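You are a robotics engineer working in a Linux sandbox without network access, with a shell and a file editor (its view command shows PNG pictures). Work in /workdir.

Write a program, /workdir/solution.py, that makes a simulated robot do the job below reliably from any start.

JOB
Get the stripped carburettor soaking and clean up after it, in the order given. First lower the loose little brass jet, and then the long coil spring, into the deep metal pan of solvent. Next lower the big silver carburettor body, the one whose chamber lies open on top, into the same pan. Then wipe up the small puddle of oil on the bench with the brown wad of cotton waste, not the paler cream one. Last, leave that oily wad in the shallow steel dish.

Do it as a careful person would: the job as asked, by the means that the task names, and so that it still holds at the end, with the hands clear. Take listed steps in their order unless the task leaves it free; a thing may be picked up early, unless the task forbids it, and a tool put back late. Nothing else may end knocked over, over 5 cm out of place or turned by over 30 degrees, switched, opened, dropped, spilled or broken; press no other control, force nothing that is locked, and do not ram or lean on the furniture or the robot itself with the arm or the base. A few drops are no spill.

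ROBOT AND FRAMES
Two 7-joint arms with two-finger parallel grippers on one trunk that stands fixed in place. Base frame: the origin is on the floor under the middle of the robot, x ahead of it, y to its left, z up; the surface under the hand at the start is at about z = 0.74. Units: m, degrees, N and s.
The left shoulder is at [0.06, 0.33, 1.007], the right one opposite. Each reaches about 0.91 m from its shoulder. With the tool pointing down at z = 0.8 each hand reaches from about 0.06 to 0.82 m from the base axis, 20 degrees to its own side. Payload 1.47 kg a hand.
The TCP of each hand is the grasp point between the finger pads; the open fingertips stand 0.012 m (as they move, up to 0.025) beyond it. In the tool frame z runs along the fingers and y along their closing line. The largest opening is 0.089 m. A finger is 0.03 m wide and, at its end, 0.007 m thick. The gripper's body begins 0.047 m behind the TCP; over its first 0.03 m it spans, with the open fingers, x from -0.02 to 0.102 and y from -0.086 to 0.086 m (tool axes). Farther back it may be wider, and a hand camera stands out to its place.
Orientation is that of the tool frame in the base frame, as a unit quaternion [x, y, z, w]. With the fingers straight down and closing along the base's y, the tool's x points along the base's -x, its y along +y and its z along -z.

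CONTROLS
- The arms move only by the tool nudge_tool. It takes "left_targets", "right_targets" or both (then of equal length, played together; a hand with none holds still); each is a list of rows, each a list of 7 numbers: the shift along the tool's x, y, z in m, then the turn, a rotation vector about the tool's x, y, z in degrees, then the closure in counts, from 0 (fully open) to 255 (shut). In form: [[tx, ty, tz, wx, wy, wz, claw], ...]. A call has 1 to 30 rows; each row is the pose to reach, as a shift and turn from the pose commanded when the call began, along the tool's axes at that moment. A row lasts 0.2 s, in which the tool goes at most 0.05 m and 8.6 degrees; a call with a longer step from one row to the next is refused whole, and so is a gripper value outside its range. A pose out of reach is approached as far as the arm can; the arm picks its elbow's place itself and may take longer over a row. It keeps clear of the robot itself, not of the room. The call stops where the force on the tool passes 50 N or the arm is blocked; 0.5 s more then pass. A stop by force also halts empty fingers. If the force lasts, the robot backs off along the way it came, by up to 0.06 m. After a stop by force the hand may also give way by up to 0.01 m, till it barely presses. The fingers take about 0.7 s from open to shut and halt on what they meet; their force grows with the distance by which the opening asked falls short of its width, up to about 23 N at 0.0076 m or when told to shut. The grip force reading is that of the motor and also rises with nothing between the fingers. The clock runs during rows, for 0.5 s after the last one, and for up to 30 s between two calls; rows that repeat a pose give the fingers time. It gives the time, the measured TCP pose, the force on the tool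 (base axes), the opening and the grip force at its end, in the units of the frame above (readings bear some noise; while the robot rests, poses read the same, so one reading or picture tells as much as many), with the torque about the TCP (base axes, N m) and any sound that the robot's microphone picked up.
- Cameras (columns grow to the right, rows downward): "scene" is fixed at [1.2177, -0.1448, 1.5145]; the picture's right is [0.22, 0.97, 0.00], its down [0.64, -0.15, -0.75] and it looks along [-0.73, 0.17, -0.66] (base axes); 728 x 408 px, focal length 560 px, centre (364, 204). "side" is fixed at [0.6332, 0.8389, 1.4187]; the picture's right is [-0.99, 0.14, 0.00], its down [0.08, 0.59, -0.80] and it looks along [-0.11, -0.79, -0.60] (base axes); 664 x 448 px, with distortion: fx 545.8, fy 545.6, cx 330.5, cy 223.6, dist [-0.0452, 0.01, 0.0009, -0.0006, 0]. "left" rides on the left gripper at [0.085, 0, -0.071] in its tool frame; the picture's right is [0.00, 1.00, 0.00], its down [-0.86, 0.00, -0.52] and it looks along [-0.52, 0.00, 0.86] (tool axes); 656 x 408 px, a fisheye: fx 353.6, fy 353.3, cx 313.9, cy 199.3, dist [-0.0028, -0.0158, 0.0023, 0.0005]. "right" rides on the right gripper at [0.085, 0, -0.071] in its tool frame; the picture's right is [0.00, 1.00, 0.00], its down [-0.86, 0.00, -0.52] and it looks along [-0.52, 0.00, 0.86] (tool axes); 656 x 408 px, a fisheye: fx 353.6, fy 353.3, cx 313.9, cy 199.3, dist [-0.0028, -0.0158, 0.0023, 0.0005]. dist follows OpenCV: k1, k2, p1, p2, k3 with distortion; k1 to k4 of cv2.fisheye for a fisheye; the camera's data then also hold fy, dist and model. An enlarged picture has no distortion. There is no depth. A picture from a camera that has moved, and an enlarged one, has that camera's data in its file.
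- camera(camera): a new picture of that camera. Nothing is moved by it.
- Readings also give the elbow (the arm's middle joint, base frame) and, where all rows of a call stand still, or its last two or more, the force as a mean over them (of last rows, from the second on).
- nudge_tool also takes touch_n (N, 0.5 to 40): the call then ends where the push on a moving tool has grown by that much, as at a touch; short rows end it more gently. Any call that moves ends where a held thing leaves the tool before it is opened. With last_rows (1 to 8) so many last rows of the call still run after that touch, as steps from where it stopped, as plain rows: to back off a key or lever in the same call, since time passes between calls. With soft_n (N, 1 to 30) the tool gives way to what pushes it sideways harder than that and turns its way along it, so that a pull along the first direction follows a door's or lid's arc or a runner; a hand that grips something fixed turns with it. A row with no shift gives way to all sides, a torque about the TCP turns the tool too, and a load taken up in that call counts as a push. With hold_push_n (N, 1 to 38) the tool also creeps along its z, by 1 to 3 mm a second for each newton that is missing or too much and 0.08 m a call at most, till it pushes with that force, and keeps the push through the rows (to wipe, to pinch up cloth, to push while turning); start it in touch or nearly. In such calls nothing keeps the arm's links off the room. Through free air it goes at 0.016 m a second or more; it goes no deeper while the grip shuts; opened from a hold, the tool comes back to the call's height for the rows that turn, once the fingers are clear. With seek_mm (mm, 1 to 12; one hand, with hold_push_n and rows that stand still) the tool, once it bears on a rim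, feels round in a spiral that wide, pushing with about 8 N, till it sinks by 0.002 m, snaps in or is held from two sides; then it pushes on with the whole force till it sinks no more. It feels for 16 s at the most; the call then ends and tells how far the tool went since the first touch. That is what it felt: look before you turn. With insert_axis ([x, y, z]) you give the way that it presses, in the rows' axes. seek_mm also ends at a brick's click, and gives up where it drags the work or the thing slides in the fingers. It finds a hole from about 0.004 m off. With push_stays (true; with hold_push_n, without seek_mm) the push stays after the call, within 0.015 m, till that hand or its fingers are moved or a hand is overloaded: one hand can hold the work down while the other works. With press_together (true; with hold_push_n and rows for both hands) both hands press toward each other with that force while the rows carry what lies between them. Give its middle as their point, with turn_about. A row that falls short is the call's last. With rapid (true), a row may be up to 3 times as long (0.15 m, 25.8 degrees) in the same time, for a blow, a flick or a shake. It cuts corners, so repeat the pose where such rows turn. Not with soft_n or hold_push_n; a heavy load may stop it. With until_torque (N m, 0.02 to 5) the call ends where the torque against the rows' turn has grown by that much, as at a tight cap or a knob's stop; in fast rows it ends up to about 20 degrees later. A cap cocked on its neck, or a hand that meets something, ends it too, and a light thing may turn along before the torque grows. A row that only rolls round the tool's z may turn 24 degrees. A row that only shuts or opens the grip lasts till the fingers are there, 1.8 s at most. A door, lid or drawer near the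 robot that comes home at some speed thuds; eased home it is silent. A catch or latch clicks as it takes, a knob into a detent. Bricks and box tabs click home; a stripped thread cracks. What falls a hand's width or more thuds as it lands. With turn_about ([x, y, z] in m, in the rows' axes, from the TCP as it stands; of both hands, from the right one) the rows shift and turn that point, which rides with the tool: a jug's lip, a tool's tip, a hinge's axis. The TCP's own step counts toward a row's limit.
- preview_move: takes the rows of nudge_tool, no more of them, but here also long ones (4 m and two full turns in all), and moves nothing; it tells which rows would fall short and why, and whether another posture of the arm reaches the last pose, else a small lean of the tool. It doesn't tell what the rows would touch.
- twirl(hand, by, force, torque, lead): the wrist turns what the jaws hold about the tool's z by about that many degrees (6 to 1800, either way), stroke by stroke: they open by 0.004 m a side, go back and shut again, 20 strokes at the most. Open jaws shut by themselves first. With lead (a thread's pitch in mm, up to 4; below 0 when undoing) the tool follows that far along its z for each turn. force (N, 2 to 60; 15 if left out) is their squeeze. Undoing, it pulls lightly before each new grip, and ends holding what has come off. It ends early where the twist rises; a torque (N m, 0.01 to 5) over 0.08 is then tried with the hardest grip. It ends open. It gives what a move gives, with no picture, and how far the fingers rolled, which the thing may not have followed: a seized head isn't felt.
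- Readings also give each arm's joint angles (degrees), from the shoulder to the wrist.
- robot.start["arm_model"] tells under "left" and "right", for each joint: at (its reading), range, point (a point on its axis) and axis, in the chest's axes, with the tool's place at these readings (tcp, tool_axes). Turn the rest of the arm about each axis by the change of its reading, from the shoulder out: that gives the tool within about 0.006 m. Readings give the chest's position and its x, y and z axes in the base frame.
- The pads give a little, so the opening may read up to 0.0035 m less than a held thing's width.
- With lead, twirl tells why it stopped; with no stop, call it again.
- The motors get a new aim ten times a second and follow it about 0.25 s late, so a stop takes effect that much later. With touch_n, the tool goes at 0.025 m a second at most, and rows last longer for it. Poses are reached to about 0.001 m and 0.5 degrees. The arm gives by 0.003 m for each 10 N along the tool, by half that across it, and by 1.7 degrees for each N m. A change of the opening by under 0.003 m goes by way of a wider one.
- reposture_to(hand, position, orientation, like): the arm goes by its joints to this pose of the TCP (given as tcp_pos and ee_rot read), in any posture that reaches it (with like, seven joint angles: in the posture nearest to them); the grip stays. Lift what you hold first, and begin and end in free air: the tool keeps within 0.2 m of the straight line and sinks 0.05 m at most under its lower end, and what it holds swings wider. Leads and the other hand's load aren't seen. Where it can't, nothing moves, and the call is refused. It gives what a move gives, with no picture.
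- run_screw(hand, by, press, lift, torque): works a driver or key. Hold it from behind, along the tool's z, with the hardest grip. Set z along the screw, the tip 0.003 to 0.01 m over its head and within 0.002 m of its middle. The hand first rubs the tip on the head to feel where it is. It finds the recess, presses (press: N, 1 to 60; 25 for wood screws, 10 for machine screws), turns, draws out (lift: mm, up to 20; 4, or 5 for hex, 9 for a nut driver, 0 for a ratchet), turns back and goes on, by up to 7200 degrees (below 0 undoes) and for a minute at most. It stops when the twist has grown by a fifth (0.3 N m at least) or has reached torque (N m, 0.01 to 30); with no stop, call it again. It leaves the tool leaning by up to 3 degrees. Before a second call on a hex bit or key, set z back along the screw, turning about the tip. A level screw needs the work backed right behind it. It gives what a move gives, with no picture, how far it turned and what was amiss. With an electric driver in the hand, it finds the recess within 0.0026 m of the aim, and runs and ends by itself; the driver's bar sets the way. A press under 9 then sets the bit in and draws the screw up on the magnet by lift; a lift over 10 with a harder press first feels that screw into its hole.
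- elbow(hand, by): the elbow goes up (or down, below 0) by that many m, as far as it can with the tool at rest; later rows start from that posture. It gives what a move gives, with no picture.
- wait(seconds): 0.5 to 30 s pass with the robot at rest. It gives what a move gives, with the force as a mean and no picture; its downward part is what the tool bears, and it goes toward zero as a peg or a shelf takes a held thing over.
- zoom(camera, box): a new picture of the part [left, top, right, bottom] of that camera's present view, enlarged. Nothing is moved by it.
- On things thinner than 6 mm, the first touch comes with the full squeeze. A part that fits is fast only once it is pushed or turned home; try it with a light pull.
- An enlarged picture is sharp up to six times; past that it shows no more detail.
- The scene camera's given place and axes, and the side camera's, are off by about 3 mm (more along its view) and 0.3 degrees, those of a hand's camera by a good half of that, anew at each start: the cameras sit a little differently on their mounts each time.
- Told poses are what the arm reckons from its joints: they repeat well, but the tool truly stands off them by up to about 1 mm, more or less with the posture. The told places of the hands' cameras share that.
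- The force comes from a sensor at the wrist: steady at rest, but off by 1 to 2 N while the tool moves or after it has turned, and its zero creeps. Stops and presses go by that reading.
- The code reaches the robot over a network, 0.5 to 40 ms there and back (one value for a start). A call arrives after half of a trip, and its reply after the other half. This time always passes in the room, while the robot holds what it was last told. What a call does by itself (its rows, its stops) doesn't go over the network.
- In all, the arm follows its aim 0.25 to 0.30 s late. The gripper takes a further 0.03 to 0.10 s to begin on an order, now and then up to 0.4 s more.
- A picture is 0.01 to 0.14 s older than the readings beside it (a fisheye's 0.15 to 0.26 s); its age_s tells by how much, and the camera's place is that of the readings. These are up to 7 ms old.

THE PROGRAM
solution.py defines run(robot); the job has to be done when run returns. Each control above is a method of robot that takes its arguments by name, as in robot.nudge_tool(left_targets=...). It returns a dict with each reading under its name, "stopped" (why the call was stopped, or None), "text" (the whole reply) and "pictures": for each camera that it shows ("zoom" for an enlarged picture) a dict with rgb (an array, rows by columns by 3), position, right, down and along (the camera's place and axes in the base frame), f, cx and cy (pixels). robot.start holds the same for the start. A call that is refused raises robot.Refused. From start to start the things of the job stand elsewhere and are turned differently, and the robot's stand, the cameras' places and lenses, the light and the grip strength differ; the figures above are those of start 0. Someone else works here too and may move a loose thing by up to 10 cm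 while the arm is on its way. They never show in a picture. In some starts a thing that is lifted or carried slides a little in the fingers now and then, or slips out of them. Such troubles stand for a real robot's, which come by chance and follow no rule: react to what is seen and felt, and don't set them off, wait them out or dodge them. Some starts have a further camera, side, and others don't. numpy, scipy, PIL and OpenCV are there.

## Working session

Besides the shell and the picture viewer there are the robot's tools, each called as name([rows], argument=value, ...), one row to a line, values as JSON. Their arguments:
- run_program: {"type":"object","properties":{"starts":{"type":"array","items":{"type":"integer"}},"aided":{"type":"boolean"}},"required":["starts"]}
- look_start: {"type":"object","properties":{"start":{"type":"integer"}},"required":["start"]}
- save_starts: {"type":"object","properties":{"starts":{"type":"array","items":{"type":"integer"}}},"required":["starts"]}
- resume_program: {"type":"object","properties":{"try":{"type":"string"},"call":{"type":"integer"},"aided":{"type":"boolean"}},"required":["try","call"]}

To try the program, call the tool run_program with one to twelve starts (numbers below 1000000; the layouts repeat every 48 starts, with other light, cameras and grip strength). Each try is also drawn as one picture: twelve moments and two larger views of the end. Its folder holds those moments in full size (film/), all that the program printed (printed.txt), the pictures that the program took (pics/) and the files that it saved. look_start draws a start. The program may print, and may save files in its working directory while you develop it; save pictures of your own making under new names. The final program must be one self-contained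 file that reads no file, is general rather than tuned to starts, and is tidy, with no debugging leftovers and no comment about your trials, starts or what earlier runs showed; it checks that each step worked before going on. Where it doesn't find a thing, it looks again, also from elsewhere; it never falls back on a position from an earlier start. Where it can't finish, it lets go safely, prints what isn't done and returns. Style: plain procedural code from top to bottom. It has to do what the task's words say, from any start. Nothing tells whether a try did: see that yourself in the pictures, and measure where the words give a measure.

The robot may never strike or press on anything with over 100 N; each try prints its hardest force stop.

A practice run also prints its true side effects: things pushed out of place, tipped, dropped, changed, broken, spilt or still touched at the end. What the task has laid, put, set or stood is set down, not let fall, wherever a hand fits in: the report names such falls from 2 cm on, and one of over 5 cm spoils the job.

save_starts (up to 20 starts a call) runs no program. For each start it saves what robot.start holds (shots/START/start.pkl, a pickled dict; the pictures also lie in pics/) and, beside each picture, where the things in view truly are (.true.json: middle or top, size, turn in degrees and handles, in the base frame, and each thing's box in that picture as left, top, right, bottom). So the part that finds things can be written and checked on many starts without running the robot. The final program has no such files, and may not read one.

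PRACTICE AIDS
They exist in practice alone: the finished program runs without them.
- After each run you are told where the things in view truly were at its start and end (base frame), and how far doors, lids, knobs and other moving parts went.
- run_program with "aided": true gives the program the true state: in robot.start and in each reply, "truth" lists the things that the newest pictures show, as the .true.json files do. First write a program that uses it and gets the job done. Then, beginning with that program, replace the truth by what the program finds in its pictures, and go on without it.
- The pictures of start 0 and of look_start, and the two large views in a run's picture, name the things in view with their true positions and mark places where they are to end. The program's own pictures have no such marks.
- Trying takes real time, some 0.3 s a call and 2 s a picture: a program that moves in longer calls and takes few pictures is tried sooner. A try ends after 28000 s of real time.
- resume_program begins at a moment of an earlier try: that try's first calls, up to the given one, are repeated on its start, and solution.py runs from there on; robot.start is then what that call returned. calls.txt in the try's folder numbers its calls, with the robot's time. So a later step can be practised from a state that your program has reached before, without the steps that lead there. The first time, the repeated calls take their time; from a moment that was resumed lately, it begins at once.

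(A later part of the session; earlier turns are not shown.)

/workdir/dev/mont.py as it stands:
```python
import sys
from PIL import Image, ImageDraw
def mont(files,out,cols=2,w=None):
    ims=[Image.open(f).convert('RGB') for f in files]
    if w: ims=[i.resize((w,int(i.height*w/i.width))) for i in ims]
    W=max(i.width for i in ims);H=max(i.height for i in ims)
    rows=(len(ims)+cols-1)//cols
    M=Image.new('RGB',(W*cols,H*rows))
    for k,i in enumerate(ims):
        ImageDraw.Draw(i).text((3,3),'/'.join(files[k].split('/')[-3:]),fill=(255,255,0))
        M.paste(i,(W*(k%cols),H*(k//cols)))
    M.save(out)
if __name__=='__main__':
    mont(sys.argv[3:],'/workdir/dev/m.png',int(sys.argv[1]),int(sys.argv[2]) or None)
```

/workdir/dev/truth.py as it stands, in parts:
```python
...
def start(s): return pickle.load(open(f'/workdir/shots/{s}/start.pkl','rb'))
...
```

View /workdir/dev/m.png

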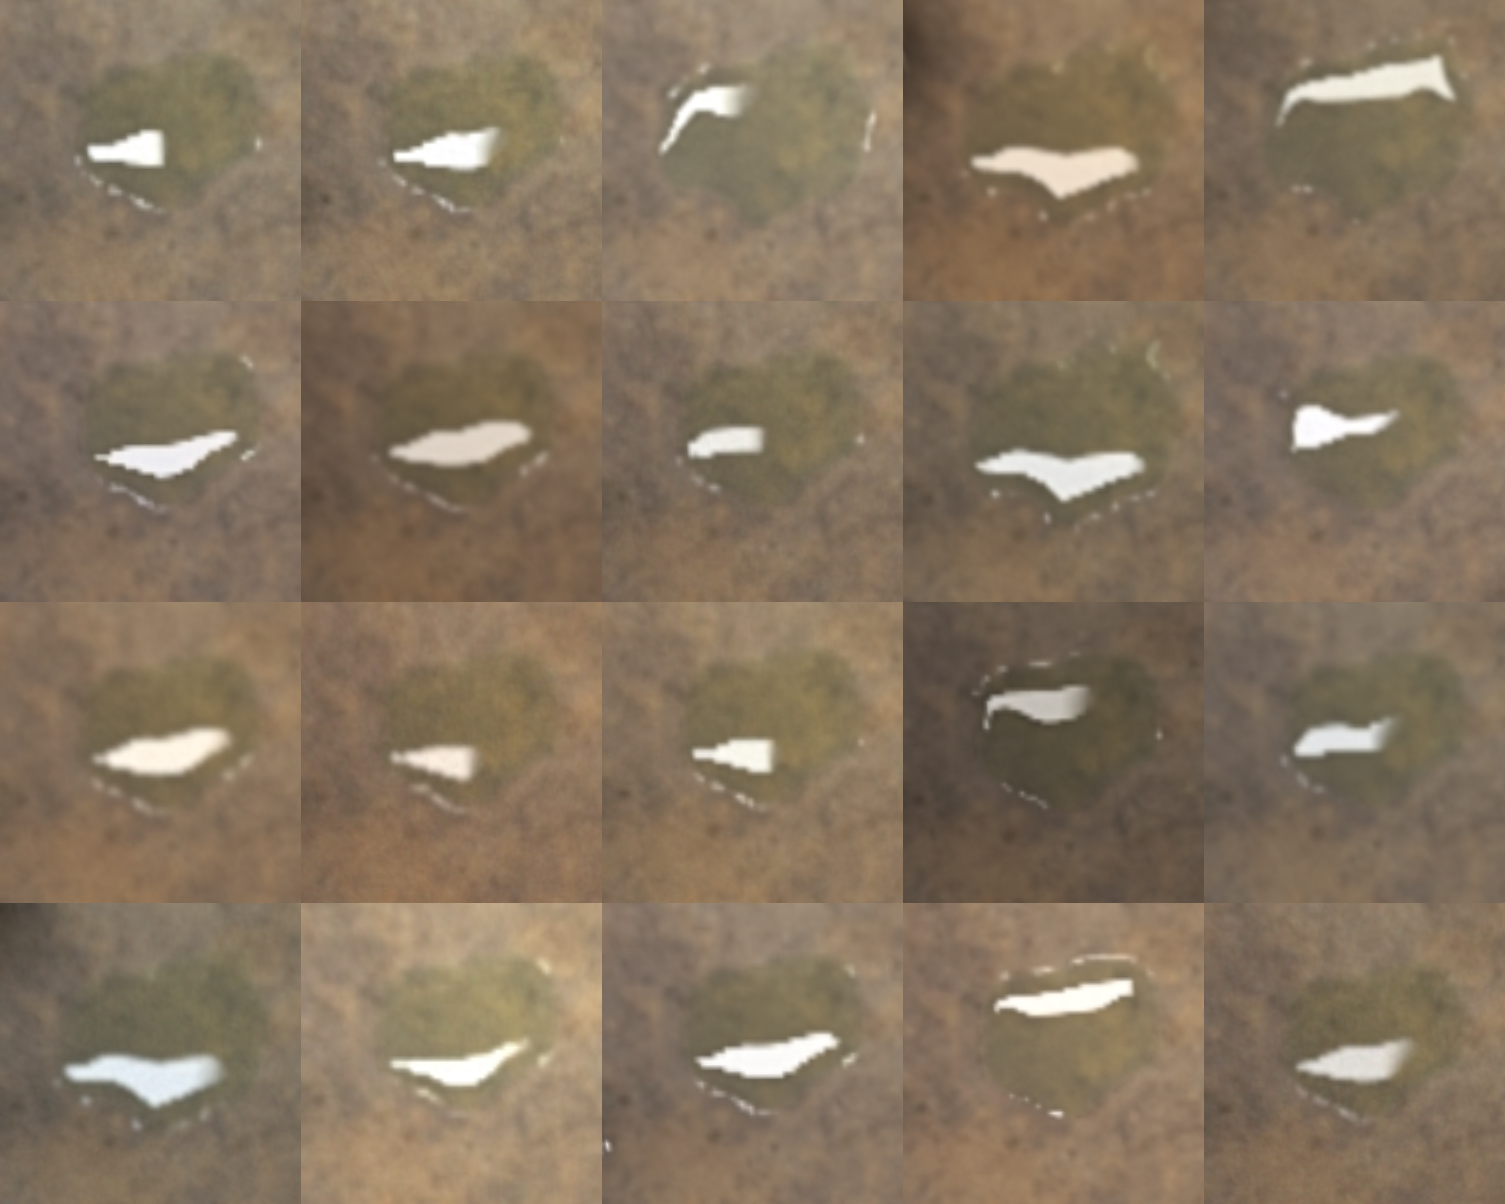

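```bash
cd /workdir; cat > dev/motion.py <<'E'
import cv2
import numpy as np
from scipy.spatial.transform import Rotation as Rot

BENCH = 0.74
FLIP = Rot.from_quat([0, 1, 0, 0])
OPENINGS = [0.0, 0.0056, 0.0157, 0.0269, 0.0368, 0.0536, 0.072, 0.0888]
COUNTS = [250, 235, 210, 180, 150, 100, 50, 0]
TIP_LENGTHS = [0.0246, 0.0251, 0.0255, 0.0253, 0.0246, 0.0224, 0.0185, 0.013]
SHUT = 255
state = {}
claw = {"left": 0, "right": 0}


def note(reply):
    state.update({k: v for k, v in reply.items() if k != "pictures"})
    return reply


def unit(angle):
    return np.array([np.cos(np.radians(angle)), np.sin(np.radians(angle))])


def heading(v):
    return np.degrees(np.arctan2(v[1], v[0]))


def wrap(angle, period=360.0):
    return (angle + period / 2) % period - period / 2


def at(xy, z):
    return np.array([xy[0], xy[1], z])


def counts(opening):
    return int(np.interp(opening, OPENINGS, COUNTS))


def tip_length(opening):
    return float(np.interp(opening, OPENINGS, TIP_LENGTHS))


def tcp(hand):
    return np.array(state[hand + "_tcp_pos"])


def tool(hand):
    return Rot.from_quat(state[hand + "_ee_rot"])


def width(hand):
    return state[hand + "_grip_width"]


def shoulder(hand):
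    return np.array(state["chest position"]) + state["arm_model"][hand]["point"][0]


def outward(hand, xy):
    return heading(np.asarray(xy)[:2] - shoulder(hand)[:2])


def tool_rot(yaw, lean=(0.0, 0.0)):
    swing = Rot.from_rotvec([lean[1], -lean[0], 0.0], degrees=True)
    return swing * Rot.from_euler("z", yaw, degrees=True) * FLIP


def yaw_and_lean(hand):
    z = tool(hand).apply([0, 0, 1])
    lean = unit(heading(z)) * np.degrees(np.arccos(np.clip(-z[2], -1, 1)))
    yaw = heading((tool_rot(0, lean).inv() * tool(hand)).apply([1, 0, 0]) * [1, -1, 1])
    wrist = state[hand + "_joint angles"][6] * np.sign(state["arm_model"][hand]["axis"][0][2]) * -1
    near = 180 + outward(hand, tcp(hand)) + wrist
    return near + wrap(yaw - near), lean


def easy_yaw(hand, xy, yaw=None, period=180.0):
    middle = 180 + outward(hand, xy)
    return middle if yaw is None else middle + wrap(yaw - middle, period)


def stretch(hand, pos, rot):
    z = rot.apply([0, 0, 1])
    d = np.asarray(pos) - 0.247 * z - shoulder(hand)
    return np.hypot(d @ z, np.linalg.norm(np.cross(d, z)) - 0.076)


def least_lean(hand, pos, way=None, limit=0.635):
    way = unit(outward(hand, pos)) if way is None else way
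    for angle in np.arange(0, 66, 2.0):
        if stretch(hand, pos, tool_rot(0, way * angle)) < limit:
            return way * angle
    return None


def play(robot, hand, poses, grip=None, **options):
    if grip is not None:
        claw[hand] = grip
    reply = None
    for first in range(0, len(poses), 20):
        p0, back = tcp(hand), tool(hand).inv()
        rows = [[*map(float, back.apply(p - p0)), *map(float, (back * r).as_rotvec(degrees=True)), claw[hand]]
                for p, r in poses[first:first + 20]]
        reply = note(robot.nudge_tool(**{hand + "_targets": rows}, **options))
        if reply["stopped"]:
            break
    return reply


def move(robot, hand, pos, yaw=None, lean=None, grip=None, step=0.04, turn=7.5, rest=0, **options):
    p0 = tcp(hand)
    yaw0, lean0 = yaw_and_lean(hand)
    pos = np.asarray(pos, float)
    yaw = yaw0 if yaw is None else yaw
    lean = lean0 if lean is None else np.asarray(lean, float)
    swing = np.hypot(yaw - yaw0, np.linalg.norm(lean - lean0))
    n = int(np.ceil(max(1, np.linalg.norm(pos - p0) / step, swing / turn)))
    poses = [(p0 + (pos - p0) * s, tool_rot(yaw0 + (yaw - yaw0) * s, lean0 + (lean - lean0) * s))
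             for s in np.arange(1, n + 1) / n]
    return play(robot, hand, poses + poses[-1:] * rest, grip, **options)


def set_grip(robot, hand, grip):
    claw[hand] = grip
    return note(robot.nudge_tool(**{hand + "_targets": [[0, 0, 0, 0, 0, 0, grip]] * 2}))


def square_up(robot, hand, pos):
    side = -np.sign(state["arm_model"][hand]["axis"][0][2])
    like = [float(-side * outward(hand, pos)), -10.0, 0.0, 120.0, 0.0, 70.0, 0.0]
    rot = tool_rot(easy_yaw(hand, pos))
    return note(robot.reposture_to(hand=hand, position=list(map(float, pos)), orientation=list(map(float, rot.as_quat())), like=like))
E
cat > dev/dbg.py <<'E'

def T(r,name):
    t=[t for t in r['truth'] if t['name']==name]
    return t[0] if t else None
def project(pic,P):
    d=np.asarray(P,float)-pic['position']
    x,y,z=d@pic['right'],d@pic['down'],d@pic['along']
    k=pic.get('dist');m=pic.get('model')
    if m=='fisheye':
        r=np.hypot(x,y);t=np.arctan2(r,z);t2=t*t
        s=t*(1+t2*(k[0]+t2*(k[1]+t2*(k[2]+t2*k[3]))))/np.maximum(r,1e-9)
        a,b=x*s,y*s
    else: a,b=x/z,y/z
    return pic['cx']+pic['f']*a,pic['cy']+pic.get('fy',pic['f'])*b
def zoom_at(robot,cam,P,half):
    pic=robot.start['pictures'][cam] if cam in('scene','side') else robot.camera(camera=cam)['pictures'][cam]
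    u,v=project(pic,P);w=half/np.linalg.norm(P-pic['position'])*pic['f']
    H,W=pic['rgb'].shape[:2]
    box=[int(max(0,u-w)),int(max(0,v-w)),int(min(W,u+w)),int(min(H,v+w))]
    try: return robot.zoom(camera=cam,box=box)
    except robot.Refused as e: print(e)
def brief(tag,r,h): print(tag,r['clock'],(r['stopped'] or '-')[:50],r[h+'_tcp_pos'],'F',r[h+'_wrist_force'],'T',r[h+'_torque'],'w',r[h+'_grip_width'],r[h+'_grasp_force'],[k+str(r[k]) for k in r if 'reach' in k or 'sound' in k or 'hear' in k])
E
cat dev/motion.py dev/dbg.py > solution.py; cat >> solution.py <<'E'
def run(robot):
    st=note(robot.start)
    print(yaw_and_lean('left'),yaw_and_lean('right'))
    square_up(robot,'right',[0.35,-0.4,1.05]); square_up(robot,'left',[0.42,0.2,1.0])
    print(yaw_and_lean('left'),yaw_and_lean('right'),state['left_joint angles'],state['right_joint angles'])
    h='left'
    pan=np.array(T(st,'wash pan')['centre'])
    for name,ax,off in(('main jet',0,(-0.036,0)),('slide spring',None,(-0.025,0.028))):
        t=T(st,name);c=np.array(t['centre']);ax=t['yaw'] if ax is None else ax
        yaw=easy_yaw(h,c,ax)
        move(robot,h,at(c,0.95),yaw,grip=counts(0.032))
        move(robot,h,at(c,0.81));zoom_at(robot,h,c,0.05)
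        move(robot,h,at(c,0.775))
        brief('touch',move(robot,h,at(c,0.76),step=0.002,touch_n=2),h)
        move(robot,h,tcp(h)+[0,0,0.0015])
        brief('shut',set_grip(robot,h,SHUT),h)
        brief('lift',move(robot,h,at(c,0.80),step=0.01),h);zoom_at(robot,h,tcp(h)-[0,0,.02],0.04)
        brief('lift',move(robot,h,at(c,0.89)),h)
        yaw=easy_yaw(h,pan);R=tool_rot(yaw)
        p=pan+R.apply([*off,0])
        brief('over',move(robot,h,at(p,0.89),yaw),h)
        brief('in',move(robot,h,at(p,0.785),step=0.01),h)
        brief('touch',move(robot,h,at(p,0.765),step=0.002,touch_n=2),h)
        zoom_at(robot,'side',pan,0.13)
        move(robot,h,tcp(h)+[0,0,0.001])
        brief('open',set_grip(robot,h,counts(width(h)+0.012)),h)
        move(robot,h,at(p,0.90),step=0.02)
        move(robot,h,at(pan+R.apply([-0.04,0,0]),0.95),grip=0);r=zoom_at(robot,h,at(pan,0.75),0.11);print(T(r,name))
    move(robot,h,[0.35,0.5,1.05],easy_yaw(h,[0.35,0.5]))
    h='right'
    t=T(st,'oily cotton waste');c=np.array(t['centre']);j=np.array(T(st,'main jet')['centre'])
    pud=j+[0.13,-0.02,0]
    yaw=easy_yaw(h,c,80)
    move(robot,h,at(c,0.87),yaw,least_lean(h,at(c,0.87)));zoom_at(robot,h,c,0.09)
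    move(robot,h,at(c,0.80),yaw,least_lean(h,at(c,0.78)))
    brief('down',move(robot,h,at(c,0.768),step=0.004,touch_n=8),h)
    brief('shut',set_grip(robot,h,SHUT),h)
    zoom_at(robot,'side',c,0.1)
    brief('lift',move(robot,h,at(c,0.83),step=0.02),h)
    r=zoom_at(robot,'side',c,0.1);print(T(r,'oily cotton waste'))
    brief('over',move(robot,h,at(pud,0.83),lean=(0,0)),h)
    zoom_at(robot,'side',pud,0.1);robot.camera(camera=h)
    brief('press',move(robot,h,at(pud,0.76),step=0.003,touch_n=4),h)
    zoom_at(robot,'side',pud,0.1)
    brief('lift',move(robot,h,at(pud,0.86),step=0.02),h)
    r=zoom_at(robot,'side',pud,0.1);robot.camera(camera=h);print(T(r,'oily cotton waste'))
E
```

```text
(no output)
```

run_program(starts=[1], aided=true)

```text
start 1: the program ran to its end; ended at 73 s after 64 calls; force stops 0; side effects: cotton waste is still touched; picture: runs/005_start1/film.png
truly, at the start (base frame, m): main jet middle [0.396, -0.01, 0.743], turned -90.0 degrees; wash pan middle [0.609, 0.39, 0.791], turned -37.0 degrees; slide spring middle [0.371, 0.254, 0.748], turned 46.0 degrees; stripped carburettor middle [0.532, 0.123, 0.785], turned 53.0 degrees; oily cotton waste middle [0.717, -0.084, 0.756]; steel parts dish middle [0.366, -0.214, 0.761], turned 142.0 degrees; choke knob middle [0.565, 0.091, 0.793], slid to 0.0 (shut 0.0, open 0.013); idle screw middle [0.574, 0.139, 0.819], turned to 180.0 degrees (shut 0.0, open 540.0); throttle lever middle [0.574, 0.123, 0.787], turned to -0.0 degrees (shut 0.0, open 75.0)
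truly, at the end (base frame, m): main jet middle [0.571, 0.384, 0.747], turned -84.0 degrees; wash pan middle [0.608, 0.386, 0.791], turned -36.0 degrees; slide spring middle [0.58, 0.358, 0.805], turned 5.0 degrees; stripped carburettor middle [0.532, 0.123, 0.785], turned 53.0 degrees; oily cotton waste middle [0.527, -0.04, 0.819]; steel parts dish middle [0.366, -0.214, 0.761], turned 142.0 degrees; choke knob middle [0.565, 0.091, 0.793], slid to 0.0 (shut 0.0, open 0.013); pilot jet middle [0.537, 0.129, 0.823], turned 53.0 degrees; throttle lever middle [0.574, 0.123, 0.787], turned to -0.0 degrees (shut 0.0, open 75.0); idle screw middle [0.574, 0.139, 0.819], turned to 180.0 degrees (shut 0.0, open 540.0); big screwdriver middle [0.657, -0.311, 0.753], turned 33.0 degrees; bowl screw middle [0.86, -0.039, 0.743], turned 72.0 degrees; fallen leaf middle [0.305, 0.692, 0.742], turned -125.0 degrees; plunger nut middle [0.878, -0.014, 0.746], turned -125.0 degrees; pebble middle [0.562, 0.597, 0.742], turned -40.0 degrees; twin float middle [0.904, -0.051, 0.749], turned -67.0 degrees
truly, parts that move: choke knob slides from 0 (shut) to 13 (open) mm: 0 at the start, 0 to 0 on the way, 0 at the end; idle screw turns from 0 (shut) to 540 (open) degrees: 180 at the start, 180 to 180 on the way, 180 at the end; throttle lever turns from 0 (shut) to 75 (open) degrees: -0 at the start, -0 to -0 on the way, -0 at the end
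-0.1] T [0.0, -0.03, 0.0] w 0.0067 21.9 []
in 25.2 - [0.573, 0.3854, 0.7852] F [0.2, 0.3, -0.2] T [-0.06, 0.04, 0.02] w 0.0067 21.8 []
touch 27.7 stopped in row 10 (left hand): the force on the to [0.5735, 0.3857, 0.7698] F [0.0, 0.1, 0.2] T [-0.01, -0.01, -0.02] w 0.0067 21.5 []
open 29.7 - [0.5735, 0.3857, 0.7712] F [0.2, -0.2, 0.1] T [0.03, 0.03, -0.02] w 0.0192 0.0 []
{'name': 'main jet', 'centre': [0.572, 0.387, 0.747], 'size': [0.007, 0.008, 0.028], 'yaw': -84.0, 'tilt': 85, 'foot_top_z': [0.742, 0.753]}
touch 38.6 stopped in row 7 (left hand): the force on the too [0.3719, 0.254, 0.765] F [-0.1, -0.3, 0.3] T [0.04, -0.03, -0.01] w 0.0317 0.0 []
shut 40.5 - [0.3718, 0.254, 0.7661] F [-0.1, -0.2, 0.1] T [0.03, -0.03, 0.0] w 0.0152 21.6 []
lift 41.9 - [0.371, 0.2533, 0.8011] F [-0.1, -0.3, -0.1] T [0.04, -0.01, 0.0] w 0.0152 21.8 []
lift 43.1 - [0.3708, 0.2542, 0.8896] F [-0.6, -0.1, 0.2] T [0.01, -0.07, -0.01] w 0.0152 21.4 []
over 45.2 - [0.5877, 0.36, 0.8892] F [-0.1, -0.1, -0.3] T [0.02, 0.01, 0.01] w 0.0152 22.0 []
in 48.0 - [0.5866, 0.3593, 0.785] F [0.4, 1.3, -0.3] T [0.01, -0.02, 0.04] w 0.0152 21.7 []
touch 49.0 stopped in row 3 (left hand): the force on the too [0.5867, 0.3596, 0.7841] F [0.5, 2.3, -0.6] T [-0.03, 0.04, 0.02] w 0.0152 22.2 []
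open 51.0 - [0.5868, 0.3601, 0.7863] F [1.2, 3.3, -0.6] T [-0.09, 0.06, 0.09] w 0.0253 0.1 []
{'name': 'slide spring', 'centre': [0.58, 0.358, 0.805], 'size': [0.072, 0.015, 0.015], 'yaw': 5.0, 'tilt': 40, 'foot_top_z': [0.794, 0.816]}
down 62.6 - [0.7171, -0.0837, 0.7688] F [0.0, 0.1, 0.0] T [0.01, -0.01, 0.0] w 0.0888 0.1 []
shut 65.2 - [0.7185, -0.0832, 0.7709] F [0.3, -0.6, 3.4] T [0.0, -0.1, -0.01] w 0.0256 20.0 []
lift 66.6 - [0.7159, -0.0842, 0.8273] F [0.0, 0.1, 0.1] T [-0.01, 0.0, 0.02] w 0.0253 18.6 []
{'name': 'oily cotton waste', 'centre': [0.716, -0.084, 0.809], 'corners': [[0.743, -0.031, 0.806], [0.709, -0.021, 0.812], [0.687, -0.137, 0.806], [0.722, -0.146, 0.804]], 'top_z': 0.833}
over 68.2 - [0.5256, -0.03, 0.8302] F [0.2, 0.0, 0.3] T [0.03, 0.03, 0.02] w 0.0072 13.5 []
press 71.7 stopped in row 15 (right hand): the force on the t [0.527, -0.03, 0.7961] F [-0.2, -1.3, 2.7] T [-0.03, -0.01, 0.01] w 0.0067 13.7 []
lift 73.0 - [0.525, -0.0301, 0.859] F [-0.1, 0.2, -0.6] T [-0.03, 0.0, 0.01] w 0.0067 14.2 []
{'name': 'oily cotton waste', 'centre': [0.527, -0.04, 0.819], 'corners': [[0.561, -0.007, 0.803], [0.524, 0.015, 0.789], [0.499, -0.086, 0.84], [0.533, -0.099, 0.83]], 'top_z': 0.854}
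```

```bash
cd /workdir; head -9 runs/005_start1/printed.txt | cut -c1-250; Z=($(ls runs/005_start1/pics/*zoom.png)); python3 dev/mont.py 4 400 ${Z[@]}
```

```text
(np.float64(-0.11459152082900914), array([ 0.11447678, -0.11470596])) (np.float64(360.114591520829), array([0., 0.]))
(np.float64(159.96413105133524), array([-0.20570304,  0.1526738 ])) (np.float64(166.44643433929318), array([-0.12731457, -0.10027025])) [20.6, -17.8, -0.7, 129.5, -0.2, 68.4, 0.0] [-12.7, -35.6, -0.6, 135.0, -0.5, 80.7, 0.4]
touch 14.9 stopped in row 8 (left hand): the force on the too [0.3962, -0.0101, 0.7653] F [0.2, -0.1, 0.4] T [0.02, 0.02, 0.0] w 0.0317 0.1 []
shut 17.1 - [0.3962, -0.0105, 0.7663] F [-0.2, 0.2, 0.2] T [-0.02, -0.04, -0.01] w 0.0067 22.2 []
lift 18.4 - [0.3962, -0.0094, 0.8005] F [-0.2, 0.1, -0.1] T [-0.02, -0.03, -0.01] w 0.0067 22.6 []
lift 19.6 - [0.3949, -0.0097, 0.8891] F [0.3, 0.3, -0.1] T [-0.05, 0.03, 0.0] w 0.0067 21.9 []
over 22.4 - [0.573, 0.3861, 0.8908] F [-0.1, 0.0, -0.1] T [0.0, -0.03, 0.0] w 0.0067 21.9 []
in 25.2 - [0.573, 0.3854, 0.7852] F [0.2, 0.3, -0.2] T [-0.06, 0.04, 0.02] w 0.0067 21.8 []
touch 27.7 stopped in row 10 (left hand): the force on the to [0.5735, 0.3857, 0.7698] F [0.0, 0.1, 0.2] T [-0.01, -0.01, -0.02] w 0.0067 21.5 []
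```

View /workdir/dev/m.png

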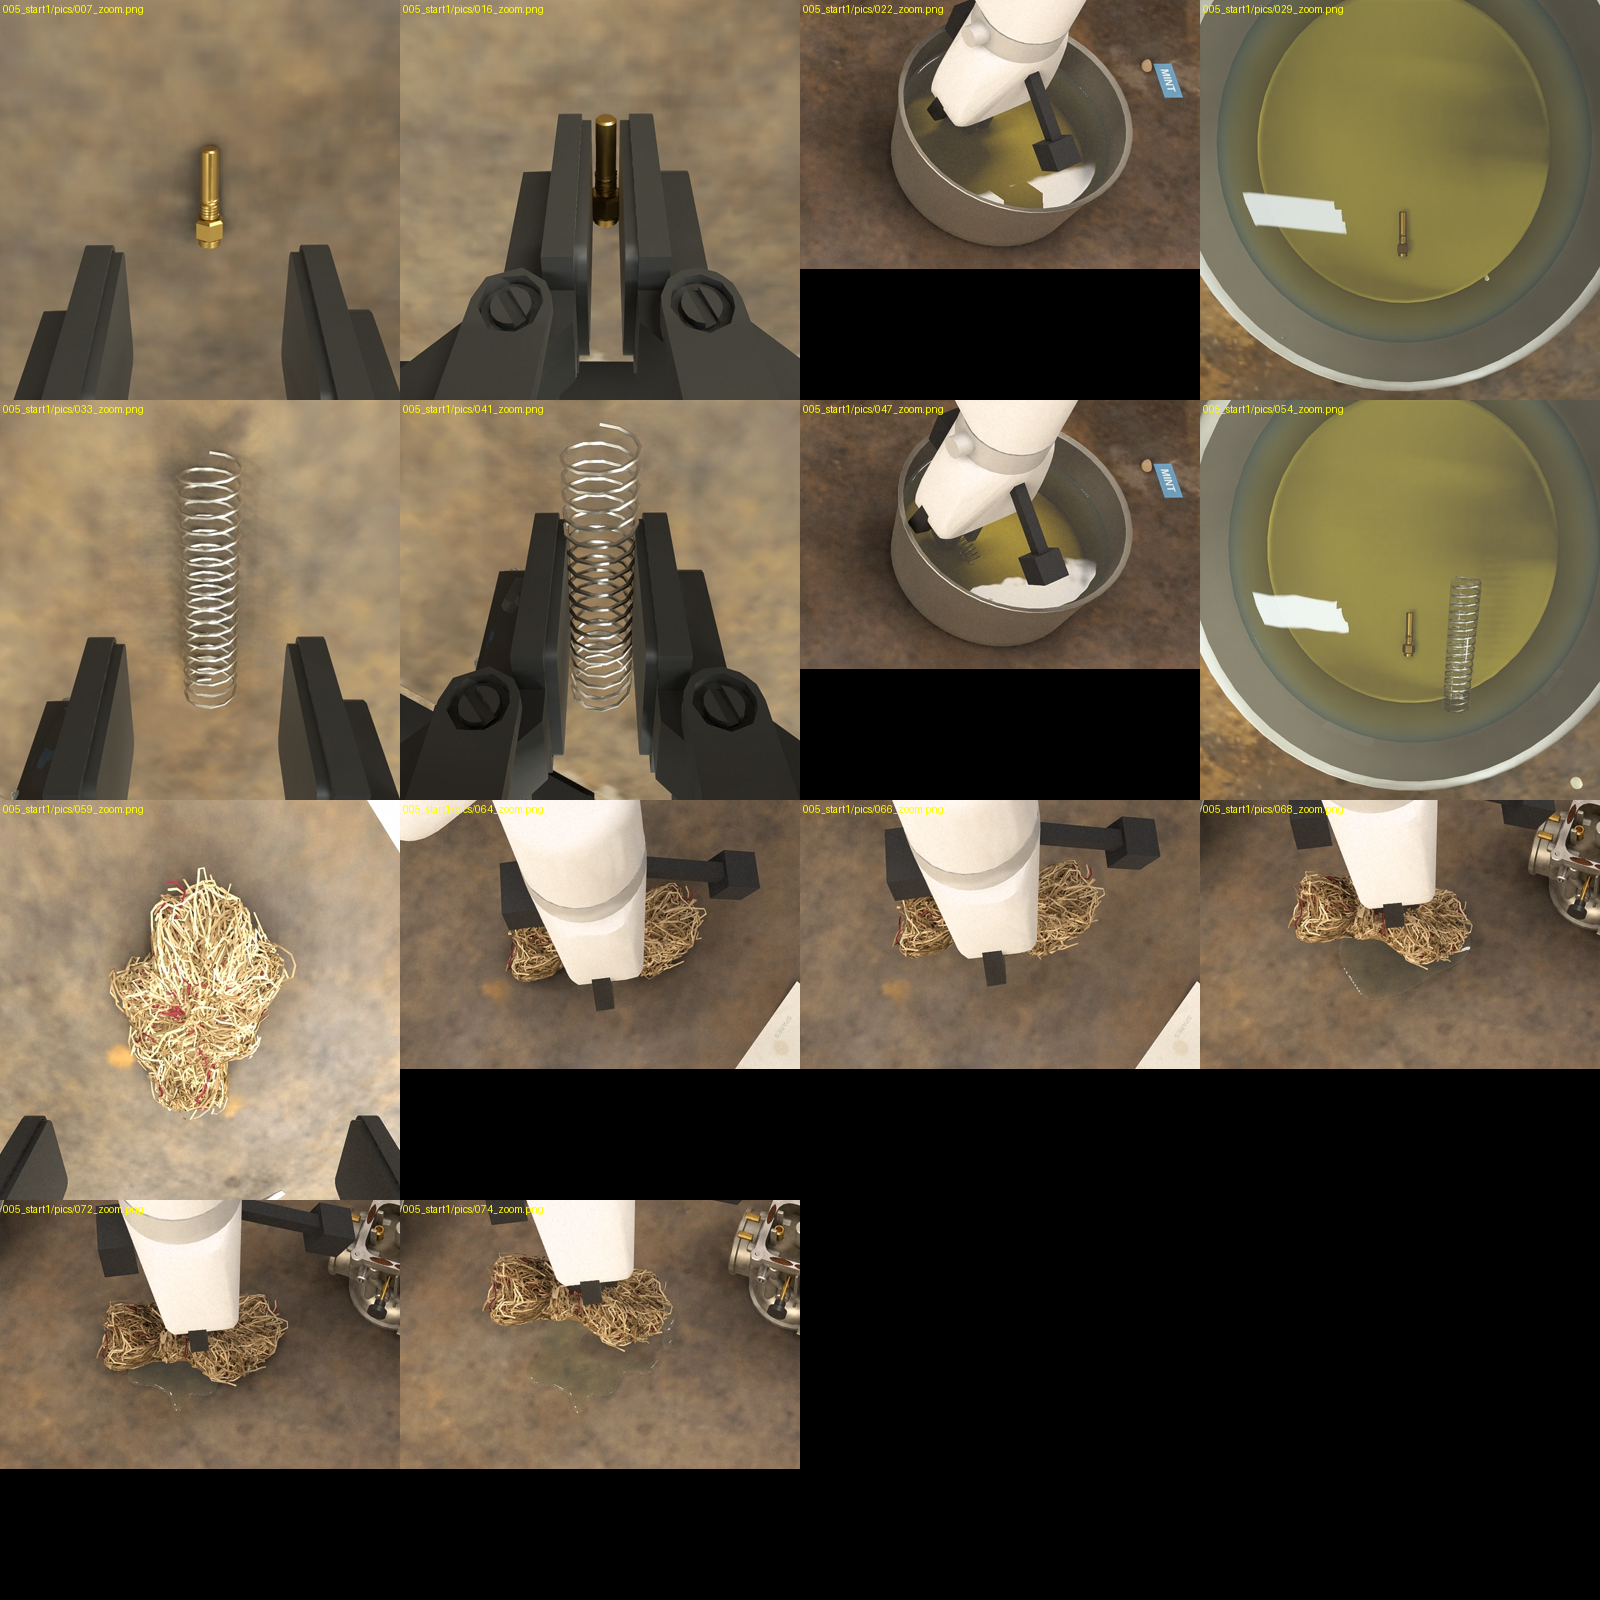

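```bash
cd /workdir; cat dev/motion.py dev/dbg.py > solution.py; cat >> solution.py <<'E'
def run(robot):
    st=note(robot.start)
    square_up(robot,'left',[0.3,0.5,1.05]); square_up(robot,'right',[0.5,-0.2,1.0])
    h='right'
    t=T(st,'oily cotton waste');c=np.array(t['centre']);j=np.array(T(st,'main jet')['centre'])
    pud=j+[0.13,-0.02,0]
    def wad():
        t=T(robot.camera(camera='side'),'oily cotton waste');print('   wad rel tcp',np.round(np.array(t['centre'])-tcp(h),3),t['top_z'])
    def look():
        move(robot,h,at(tcp(h),0.86));move(robot,h,at(pud+tool(h).apply([-0.1,0,0]),0.93));zoom_at(robot,h,pud,0.09);wad()
    yaw=easy_yaw(h,c,80)
    move(robot,h,at(pud+tool_rot(yaw).apply([-0.1,0,0]),0.93),yaw);zoom_at(robot,h,pud,0.09)
    move(robot,h,at(c,0.87),yaw,least_lean(h,at(c,0.87)))
    move(robot,h,at(c,0.80),yaw,least_lean(h,at(c,0.78)))
    brief('down',move(robot,h,at(c,0.766),step=0.004,touch_n=8),h)
    for w in (0.06,0.045,0.035):
        brief('shut',set_grip(robot,h,counts(w)),h);wad()
    brief('lift',move(robot,h,at(c,0.83),step=0.02),h);wad()
    brief('over',move(robot,h,at(pud,0.83),lean=(0,0)),h);wad()
    brief('press',move(robot,h,at(pud,0.767),step=0.003,touch_n=6),h);wad()
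    brief('wait',note(robot.wait(seconds=1)),h)
    zoom_at(robot,'side',pud,0.1)
    z=tcp(h)[2]
    look()
    move(robot,h,at(pud,0.81))
    brief('press',move(robot,h,at(pud,z),step=0.005),h)
    for d in (0.04,-0.04):
        brief('wipe',move(robot,h,at(pud+[d,0,0],z),step=0.005),h);wad()
    look()
    move(robot,h,at(pud,0.81))
    brief('press',move(robot,h,at(pud,z),step=0.005),h)
    for d in (0.04,-0.04,0.04,-0.04):
        brief('wipe',move(robot,h,at(pud+[d,0,0],z),step=0.005),h);wad()
    look()
    d=np.array(T(st,'steel parts dish')['centre'])
    move(robot,h,at(d,0.86));move(robot,h,at(d,0.81))
    brief('dish',move(robot,h,at(d,0.772),step=0.003,touch_n=2),h);wad()
    set_grip(robot,h,counts(0.085))
    move(robot,h,at(d,0.90),step=0.02);wad();zoom_at(robot,h,d,0.1)
E
```

```text
(no output)
```

run_program(starts=[1], aided=true)

```text
start 1: the program ran to its end; ended at 77 s after 63 calls; force stops 0; side effects: none; picture: runs/006_start1/film.png
truly, at the start (base frame, m): main jet middle [0.396, -0.01, 0.743], turned -90.0 degrees; wash pan middle [0.609, 0.39, 0.791], turned -37.0 degrees; slide spring middle [0.371, 0.254, 0.748], turned 46.0 degrees; stripped carburettor middle [0.532, 0.123, 0.785], turned 53.0 degrees; oily cotton waste middle [0.717, -0.084, 0.756]; steel parts dish middle [0.366, -0.214, 0.761], turned 142.0 degrees; choke knob middle [0.565, 0.091, 0.793], slid to 0.0 (shut 0.0, open 0.013); idle screw middle [0.574, 0.139, 0.819], turned to 180.0 degrees (shut 0.0, open 540.0); throttle lever middle [0.574, 0.123, 0.787], turned to -0.0 degrees (shut 0.0, open 75.0)
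truly, at the end (base frame, m): main jet middle [0.396, -0.01, 0.743], turned -90.0 degrees; wash pan middle [0.609, 0.39, 0.791], turned -37.0 degrees; slide spring middle [0.371, 0.254, 0.748], turned 46.0 degrees; stripped carburettor middle [0.532, 0.123, 0.785], turned 53.0 degrees; oily cotton waste middle [0.365, -0.213, 0.77]; steel parts dish middle [0.366, -0.214, 0.761], turned 142.0 degrees; big screwdriver middle [0.657, -0.311, 0.753], turned 33.0 degrees; fallen leaf middle [0.305, 0.692, 0.742], turned -125.0 degrees; choke knob middle [0.565, 0.091, 0.793], slid to 0.0 (shut 0.0, open 0.013); throttle lever middle [0.574, 0.123, 0.787], turned to -0.0 degrees (shut 0.0, open 75.0); pebble middle [0.562, 0.597, 0.742], turned -40.0 degrees; idle screw middle [0.574, 0.139, 0.819], turned to 180.0 degrees (shut 0.0, open 540.0); fallen leaf middle [0.37, 0.78, 0.742], turned 153.0 degrees; sweet wrapper middle [0.583, 0.609, 0.74], its own corners [[0.561, 0.606, 0.74], [0.599, 0.595, 0.74], [0.605, 0.612, 0.74], [0.566, 0.624, 0.74]], 100% lying open
truly, parts that move: choke knob slides from 0 (shut) to 13 (open) mm: 0 at the start, 0 to 0 on the way, 0 at the end; idle screw turns from 0 (shut) to 540 (open) degrees: 180 at the start, 180 to 180 on the way, 180 at the end; throttle lever turns from 0 (shut) to 75 (open) degrees: -0 at the start, -0 to -0 on the way, -0 at the end
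down 16.1 - [0.7164, -0.084, 0.7634] F [0.2, 0.1, 0.2] T [-0.01, 0.04, 0.02] w 0.0888 0.1 []
shut 17.4 - [0.7165, -0.084, 0.7638] F [0.2, -0.3, 1.3] T [0.04, -0.04, -0.02] w 0.0611 3.0 []
   wad rel tcp [ 0.     0.    -0.009] 0.778
shut 18.8 - [0.7169, -0.0841, 0.7643] F [0.3, -0.3, 2.0] T [0.02, -0.05, -0.02] w 0.0472 6.8 []
   wad rel tcp [ 0.     0.    -0.008] 0.778
shut 20.8 - [0.7167, -0.0839, 0.7645] F [0.3, -0.1, 2.6] T [0.02, 0.02, -0.01] w 0.0376 9.9 []
   wad rel tcp [-0.001 -0.    -0.007] 0.778
lift 22.1 - [0.7171, -0.0839, 0.8294] F [0.0, 0.2, 0.2] T [-0.03, 0.01, 0.01] w 0.0376 9.1 []
   wad rel tcp [-0.    -0.    -0.009] 0.841
over 23.9 - [0.5262, -0.0305, 0.831] F [-0.6, 0.2, 0.0] T [-0.01, -0.09, 0.01] w 0.0376 9.2 []
   wad rel tcp [-0.    -0.001 -0.009] 0.843
press 29.4 - [0.5262, -0.03, 0.7672] F [0.0, -0.2, 0.1] T [0.03, -0.02, 0.01] w 0.0376 9.1 []
   wad rel tcp [-0.     0.    -0.009] 0.779
wait 31.0 - [0.5262, -0.03, 0.7672] F [0.0, -0.1, 0.0] T [0.0, -0.02, 0.0] w 0.0376 9.6 []
   wad rel tcp [-0.    -0.    -0.008] 0.943
press 38.2 - [0.5266, -0.0304, 0.767] F [-0.3, -0.2, -0.2] T [0.04, -0.05, 0.0] w 0.0376 9.4 []
wipe 41.1 - [0.5652, -0.0298, 0.7672] F [-0.1, 0.1, 0.0] T [-0.01, -0.01, 0.02] w 0.0376 8.5 []
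   wad rel tcp [-0.    -0.    -0.009] 0.779
wipe 44.9 - [0.4857, -0.0295, 0.7671] F [0.1, 0.1, -0.3] T [-0.02, -0.01, 0.0] w 0.0376 9.2 []
   wad rel tcp [-0.001 -0.001 -0.009] 0.779
   wad rel tcp [-0.     0.    -0.009] 0.942
press 51.4 - [0.526, -0.0303, 0.7681] F [0.0, 0.0, -0.1] T [-0.01, -0.01, 0.01] w 0.0376 8.9 []
wipe 53.8 - [0.566, -0.0301, 0.7666] F [-0.1, 0.1, -0.1] T [-0.02, 0.0, 0.01] w 0.0371 8.6 []
   wad rel tcp [-0.001  0.    -0.009] 0.779
wipe 57.8 - [0.4863, -0.0301, 0.7676] F [-0.1, 0.3, -0.5] T [-0.05, -0.02, 0.01] w 0.0376 9.2 []
   wad rel tcp [-0.     0.    -0.009] 0.78
wipe 61.6 - [0.566, -0.0309, 0.767] F [0.0, -0.1, -0.3] T [0.01, 0.0, 0.0] w 0.0371 9.2 []
   wad rel tcp [ 0.    -0.    -0.009] 0.779
wipe 65.5 - [0.4862, -0.0292, 0.7673] F [0.1, -0.2, -0.3] T [0.04, 0.0, 0.0] w 0.0376 9.0 []
   wad rel tcp [-0.     0.    -0.009] 0.779
   wad rel tcp [-0.    0.   -0.01] 0.942
dish 73.9 stopped in row 13 (right hand): the force on the t [0.3666, -0.2139, 0.7787] F [0.1, 0.1, 1.2] T [-0.02, 0.01, -0.01] w 0.0376 9.6 []
   wad rel tcp [-0.001 -0.    -0.008] 0.792
   wad rel tcp [-0.     0.001 -0.13 ] 0.793
```

```bash
cd /workdir; Z=($(ls runs/006_start1/pics/*zoom.png)); python3 dev/mont.py 3 480 ${Z[@]}
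```

```text
(no output)
```

View /workdir/dev/m.png

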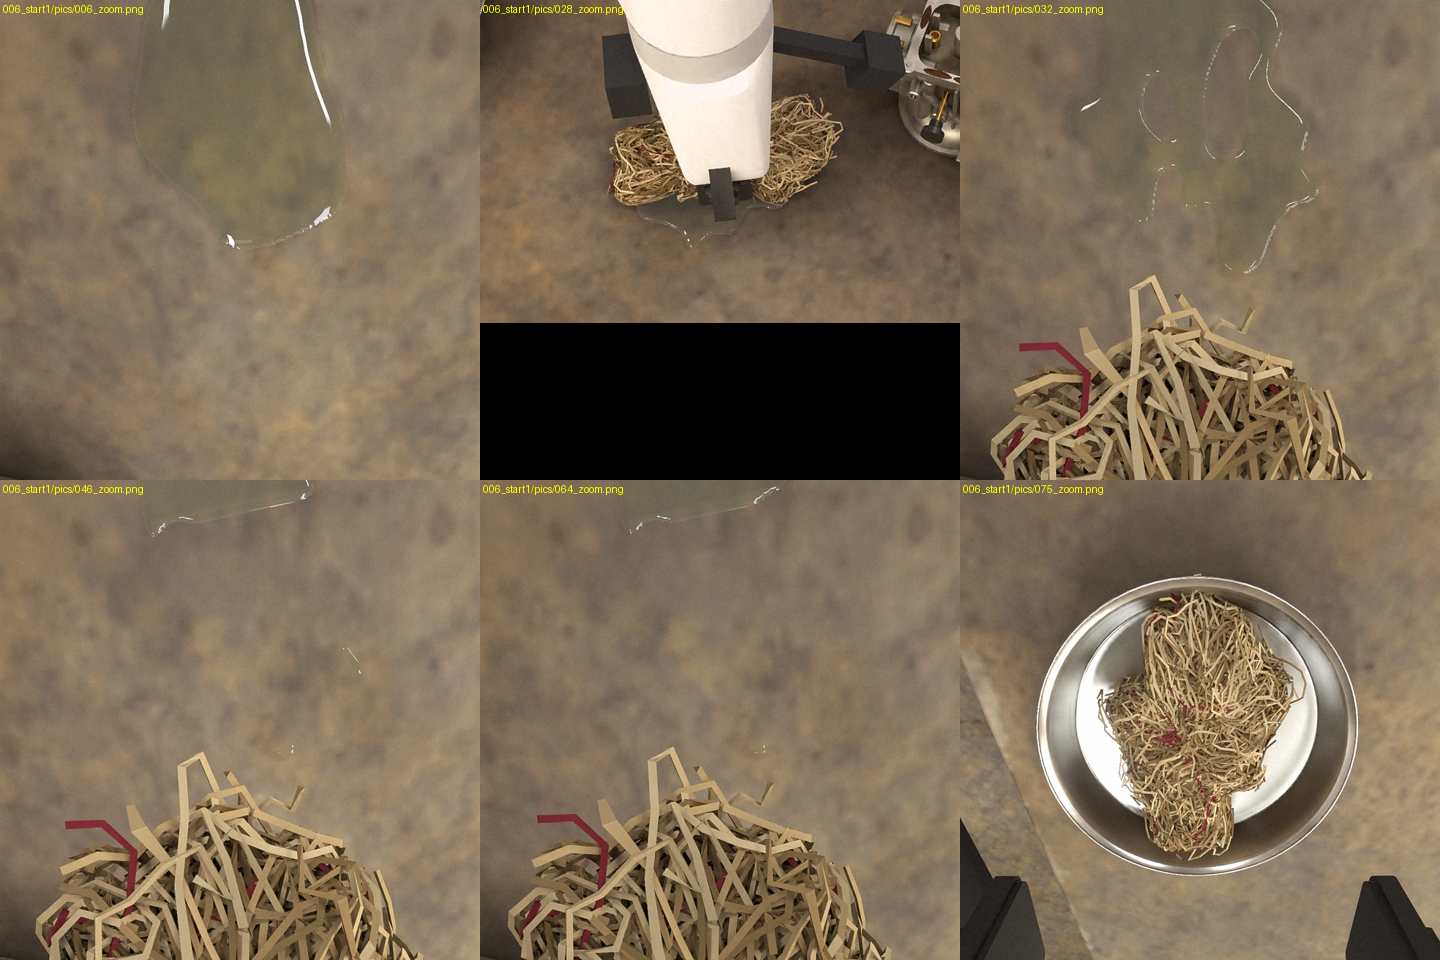

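```bash
cd /workdir; cat dev/motion.py dev/dbg.py > solution.py; cat >> solution.py <<'E'
def run(robot):
    st=note(robot.start)
    square_up(robot,'right',[0.35,-0.4,1.05]); square_up(robot,'left',[0.5,0.15,1.0])
    h='left'
    def carb():
        t=T(robot.camera(camera=h),'stripped carburettor');return np.array(t['centre']),t['yaw'],t['tilt']
    def test(tag,way,lean,x,y,w=0.075,lift=True):
        c,cy,_=carb()
        Rc=Rot.from_euler('z',cy,degrees=True)
        yaw=cy+way+180
        if lean==0: yaw=easy_yaw(h,c,yaw)
        else: yaw=easy_yaw(h,c,yaw,360)
        L=unit(cy+way)*lean;R=tool_rot(yaw,L)
        sx=1 if R.apply([1,0,0])[2]<0 else -1
        def pos(z,w):
            tip=at(c+Rc.apply([x,y,0]),z+0.015*np.sin(np.radians(lean)))
            return tip-R.apply([0,0,tip_length(w)])
        move(robot,h,at(tcp(h),0.92));move(robot,h,at(pos(0.84,w),0.92),yaw,L,grip=counts(w))
        move(robot,h,pos(0.822,w))
        r=move(robot,h,pos(0.78,w),step=0.002,touch_n=1.5)
        z=0.78+tcp(h)[2]-pos(0.78,w)[2]
        move(robot,h,tcp(h)+[0,0,0.0015+(tip_length(0.055)-tip_length(w))*np.cos(np.radians(lean))])
        r=set_grip(robot,h,SHUT)
        print(tag,way,lean,x,y,'low corner z',round(z,4),'w',width(h),'F',r['left_wrist_force'],end=' ')
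        p=tcp(h)
        move(robot,h,p+[0,0,0.012],step=0.004,rest=4)
        c2,cy2,t2=carb();print('moved',np.round(Rc.inv().apply(c2-c),3),cy2-cy,t2,'w',width(h),state['left_torque'])
        move(robot,h,p,step=0.004);set_grip(robot,h,counts(w));move(robot,h,at(p,0.92))
    test('Y centre',180,0,-0.0058,0)
    test('Y +x',180,0,0.009,0)
    test('Y -x',180,0,-0.033,0)
    test('X centre',90,0,-0.0058,0.002)
    test('X side',90,0,-0.0058,0.028)
    test('Y from -x',0,40,0.012,0)
    test('Y from -x',0,40,-0.014,0)
    test('X from +y',-90,40,-0.0058,-0.011)
    test('X from +y',-90,40,-0.0058,0.005)
    test('Y from -x',0,20,0.016,0)
E
```

```text
(no output)
```

run_program(starts=[1], aided=true)

```text
start 1: the program ran to its end; ended at 156 s after 122 calls; force stops 0; side effects: none; picture: runs/007_start1/film.png
truly, at the start (base frame, m): main jet middle [0.396, -0.01, 0.743], turned -90.0 degrees; wash pan middle [0.609, 0.39, 0.791], turned -37.0 degrees; slide spring middle [0.371, 0.254, 0.748], turned 46.0 degrees; stripped carburettor middle [0.532, 0.123, 0.785], turned 53.0 degrees; oily cotton waste middle [0.717, -0.084, 0.756]; steel parts dish middle [0.366, -0.214, 0.761], turned 142.0 degrees; choke knob middle [0.565, 0.091, 0.793], slid to 0.0 (shut 0.0, open 0.013); idle screw middle [0.574, 0.139, 0.819], turned to 180.0 degrees (shut 0.0, open 540.0); throttle lever middle [0.574, 0.123, 0.787], turned to -0.0 degrees (shut 0.0, open 75.0)
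truly, at the end (base frame, m): main jet middle [0.396, -0.01, 0.743], turned -90.0 degrees; wash pan middle [0.609, 0.39, 0.791], turned -37.0 degrees; slide spring middle [0.371, 0.254, 0.748], turned 46.0 degrees; stripped carburettor middle [0.53, 0.118, 0.785], turned 53.0 degrees; oily cotton waste middle [0.717, -0.084, 0.756]; steel parts dish middle [0.366, -0.214, 0.761], turned 142.0 degrees; pilot jet middle [0.535, 0.124, 0.823], turned 53.0 degrees; idle screw middle [0.572, 0.134, 0.819], turned to 180.0 degrees (shut 0.0, open 540.0); choke knob middle [0.563, 0.086, 0.793], slid to 0.0 (shut 0.0, open 0.013); throttle lever middle [0.572, 0.118, 0.787], turned to -0.0 degrees (shut 0.0, open 75.0); big screwdriver middle [0.657, -0.311, 0.753], turned 33.0 degrees; bowl screw middle [0.86, -0.039, 0.743], turned 72.0 degrees; plunger nut middle [0.878, -0.014, 0.746], turned -125.0 degrees; bowl screw middle [0.904, 0.029, 0.743], turned -19.0 degrees; bowl screw middle [0.909, 0.005, 0.743], turned -69.0 degrees; twin float middle [0.904, -0.051, 0.749], turned -67.0 degrees
truly, parts that move: choke knob slides from 0 (shut) to 13 (open) mm: 0 at the start, 0 to 0 on the way, 0 at the end; idle screw turns from 0 (shut) to 540 (open) degrees: 180 at the start, 180 to 180 on the way, 180 at the end; throttle lever turns from 0 (shut) to 75 (open) degrees: -0 at the start, -0 to -0 on the way, -0 at the end
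Y centre 180 0 -0.0058 0 low corner z 0.8118 w 0.0547 F [1.2, -0.1, 0.0] moved [0.    0.    0.012] 0.0 0 w 0.0547 [-0.04, 0.01, -0.01]
Y +x 180 0 0.009 0 low corner z 0.8048 w 0.0592 F [0.5, 0.1, -0.2] moved [0.004 0.001 0.007] 0.0 11 w 0.0592 [-0.03, -0.01, -0.01]
Y -x 180 0 -0.033 0 low corner z 0.7908 w 0.0592 F [0.5, -1.3, 3.7] moved [-0.001 -0.001  0.005] -2.0 6 w 0.0592 [-0.12, 0.04, -0.02]
X centre 90 0 -0.0058 0.002 low corner z 0.81 w 0.0568 F [0.1, -0.8, -0.1] moved [-0.001 -0.001  0.012] 0.0 0 w 0.0568 [0.0, 0.02, -0.01]
X side 90 0 -0.0058 0.028 low corner z 0.8032 w 0.0611 F [-1.4, -0.3, 2.8] moved [0.    0.004 0.007] 3.0 12 w 0.0611 [0.01, 0.09, -0.02]
Y from -x 0 40 0.012 0 low corner z 0.7997 w 0.0547 F [1.6, -1.5, 2.3] moved [0.001 0.001 0.011] 0.0 1 w 0.0547 [0.0, -0.03, 0.0]
Y from -x 0 40 -0.014 0 low corner z 0.8011 w 0.0592 F [0.4, -0.7, 0.0] moved [-0.007  0.001  0.007] 0.0 13 w 0.0592 [-0.01, 0.01, 0.02]
X from +y -90 40 -0.0058 -0.011 low corner z 0.8113 w 0.0568 F [0.2, 0.0, 0.1] moved [-0.001 -0.001  0.012] 0.0 0 w 0.0568 [-0.06, 0.0, -0.02]
X from +y -90 40 -0.0058 0.005 low corner z 0.8035 w 0.0611 F [1.3, 2.2, 2.6] moved [-0.001  0.006  0.007] 0.0 11 w 0.0611 [0.0, -0.04, 0.04]
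Y from -x 0 20 0.016 0 low corner z 0.7995 w 0.0592 F [1.8, -0.7, 0.2] moved [0.007 0.001 0.008] 1.0 13 w 0.0592 [-0.07, 0.03, 0.0]
```

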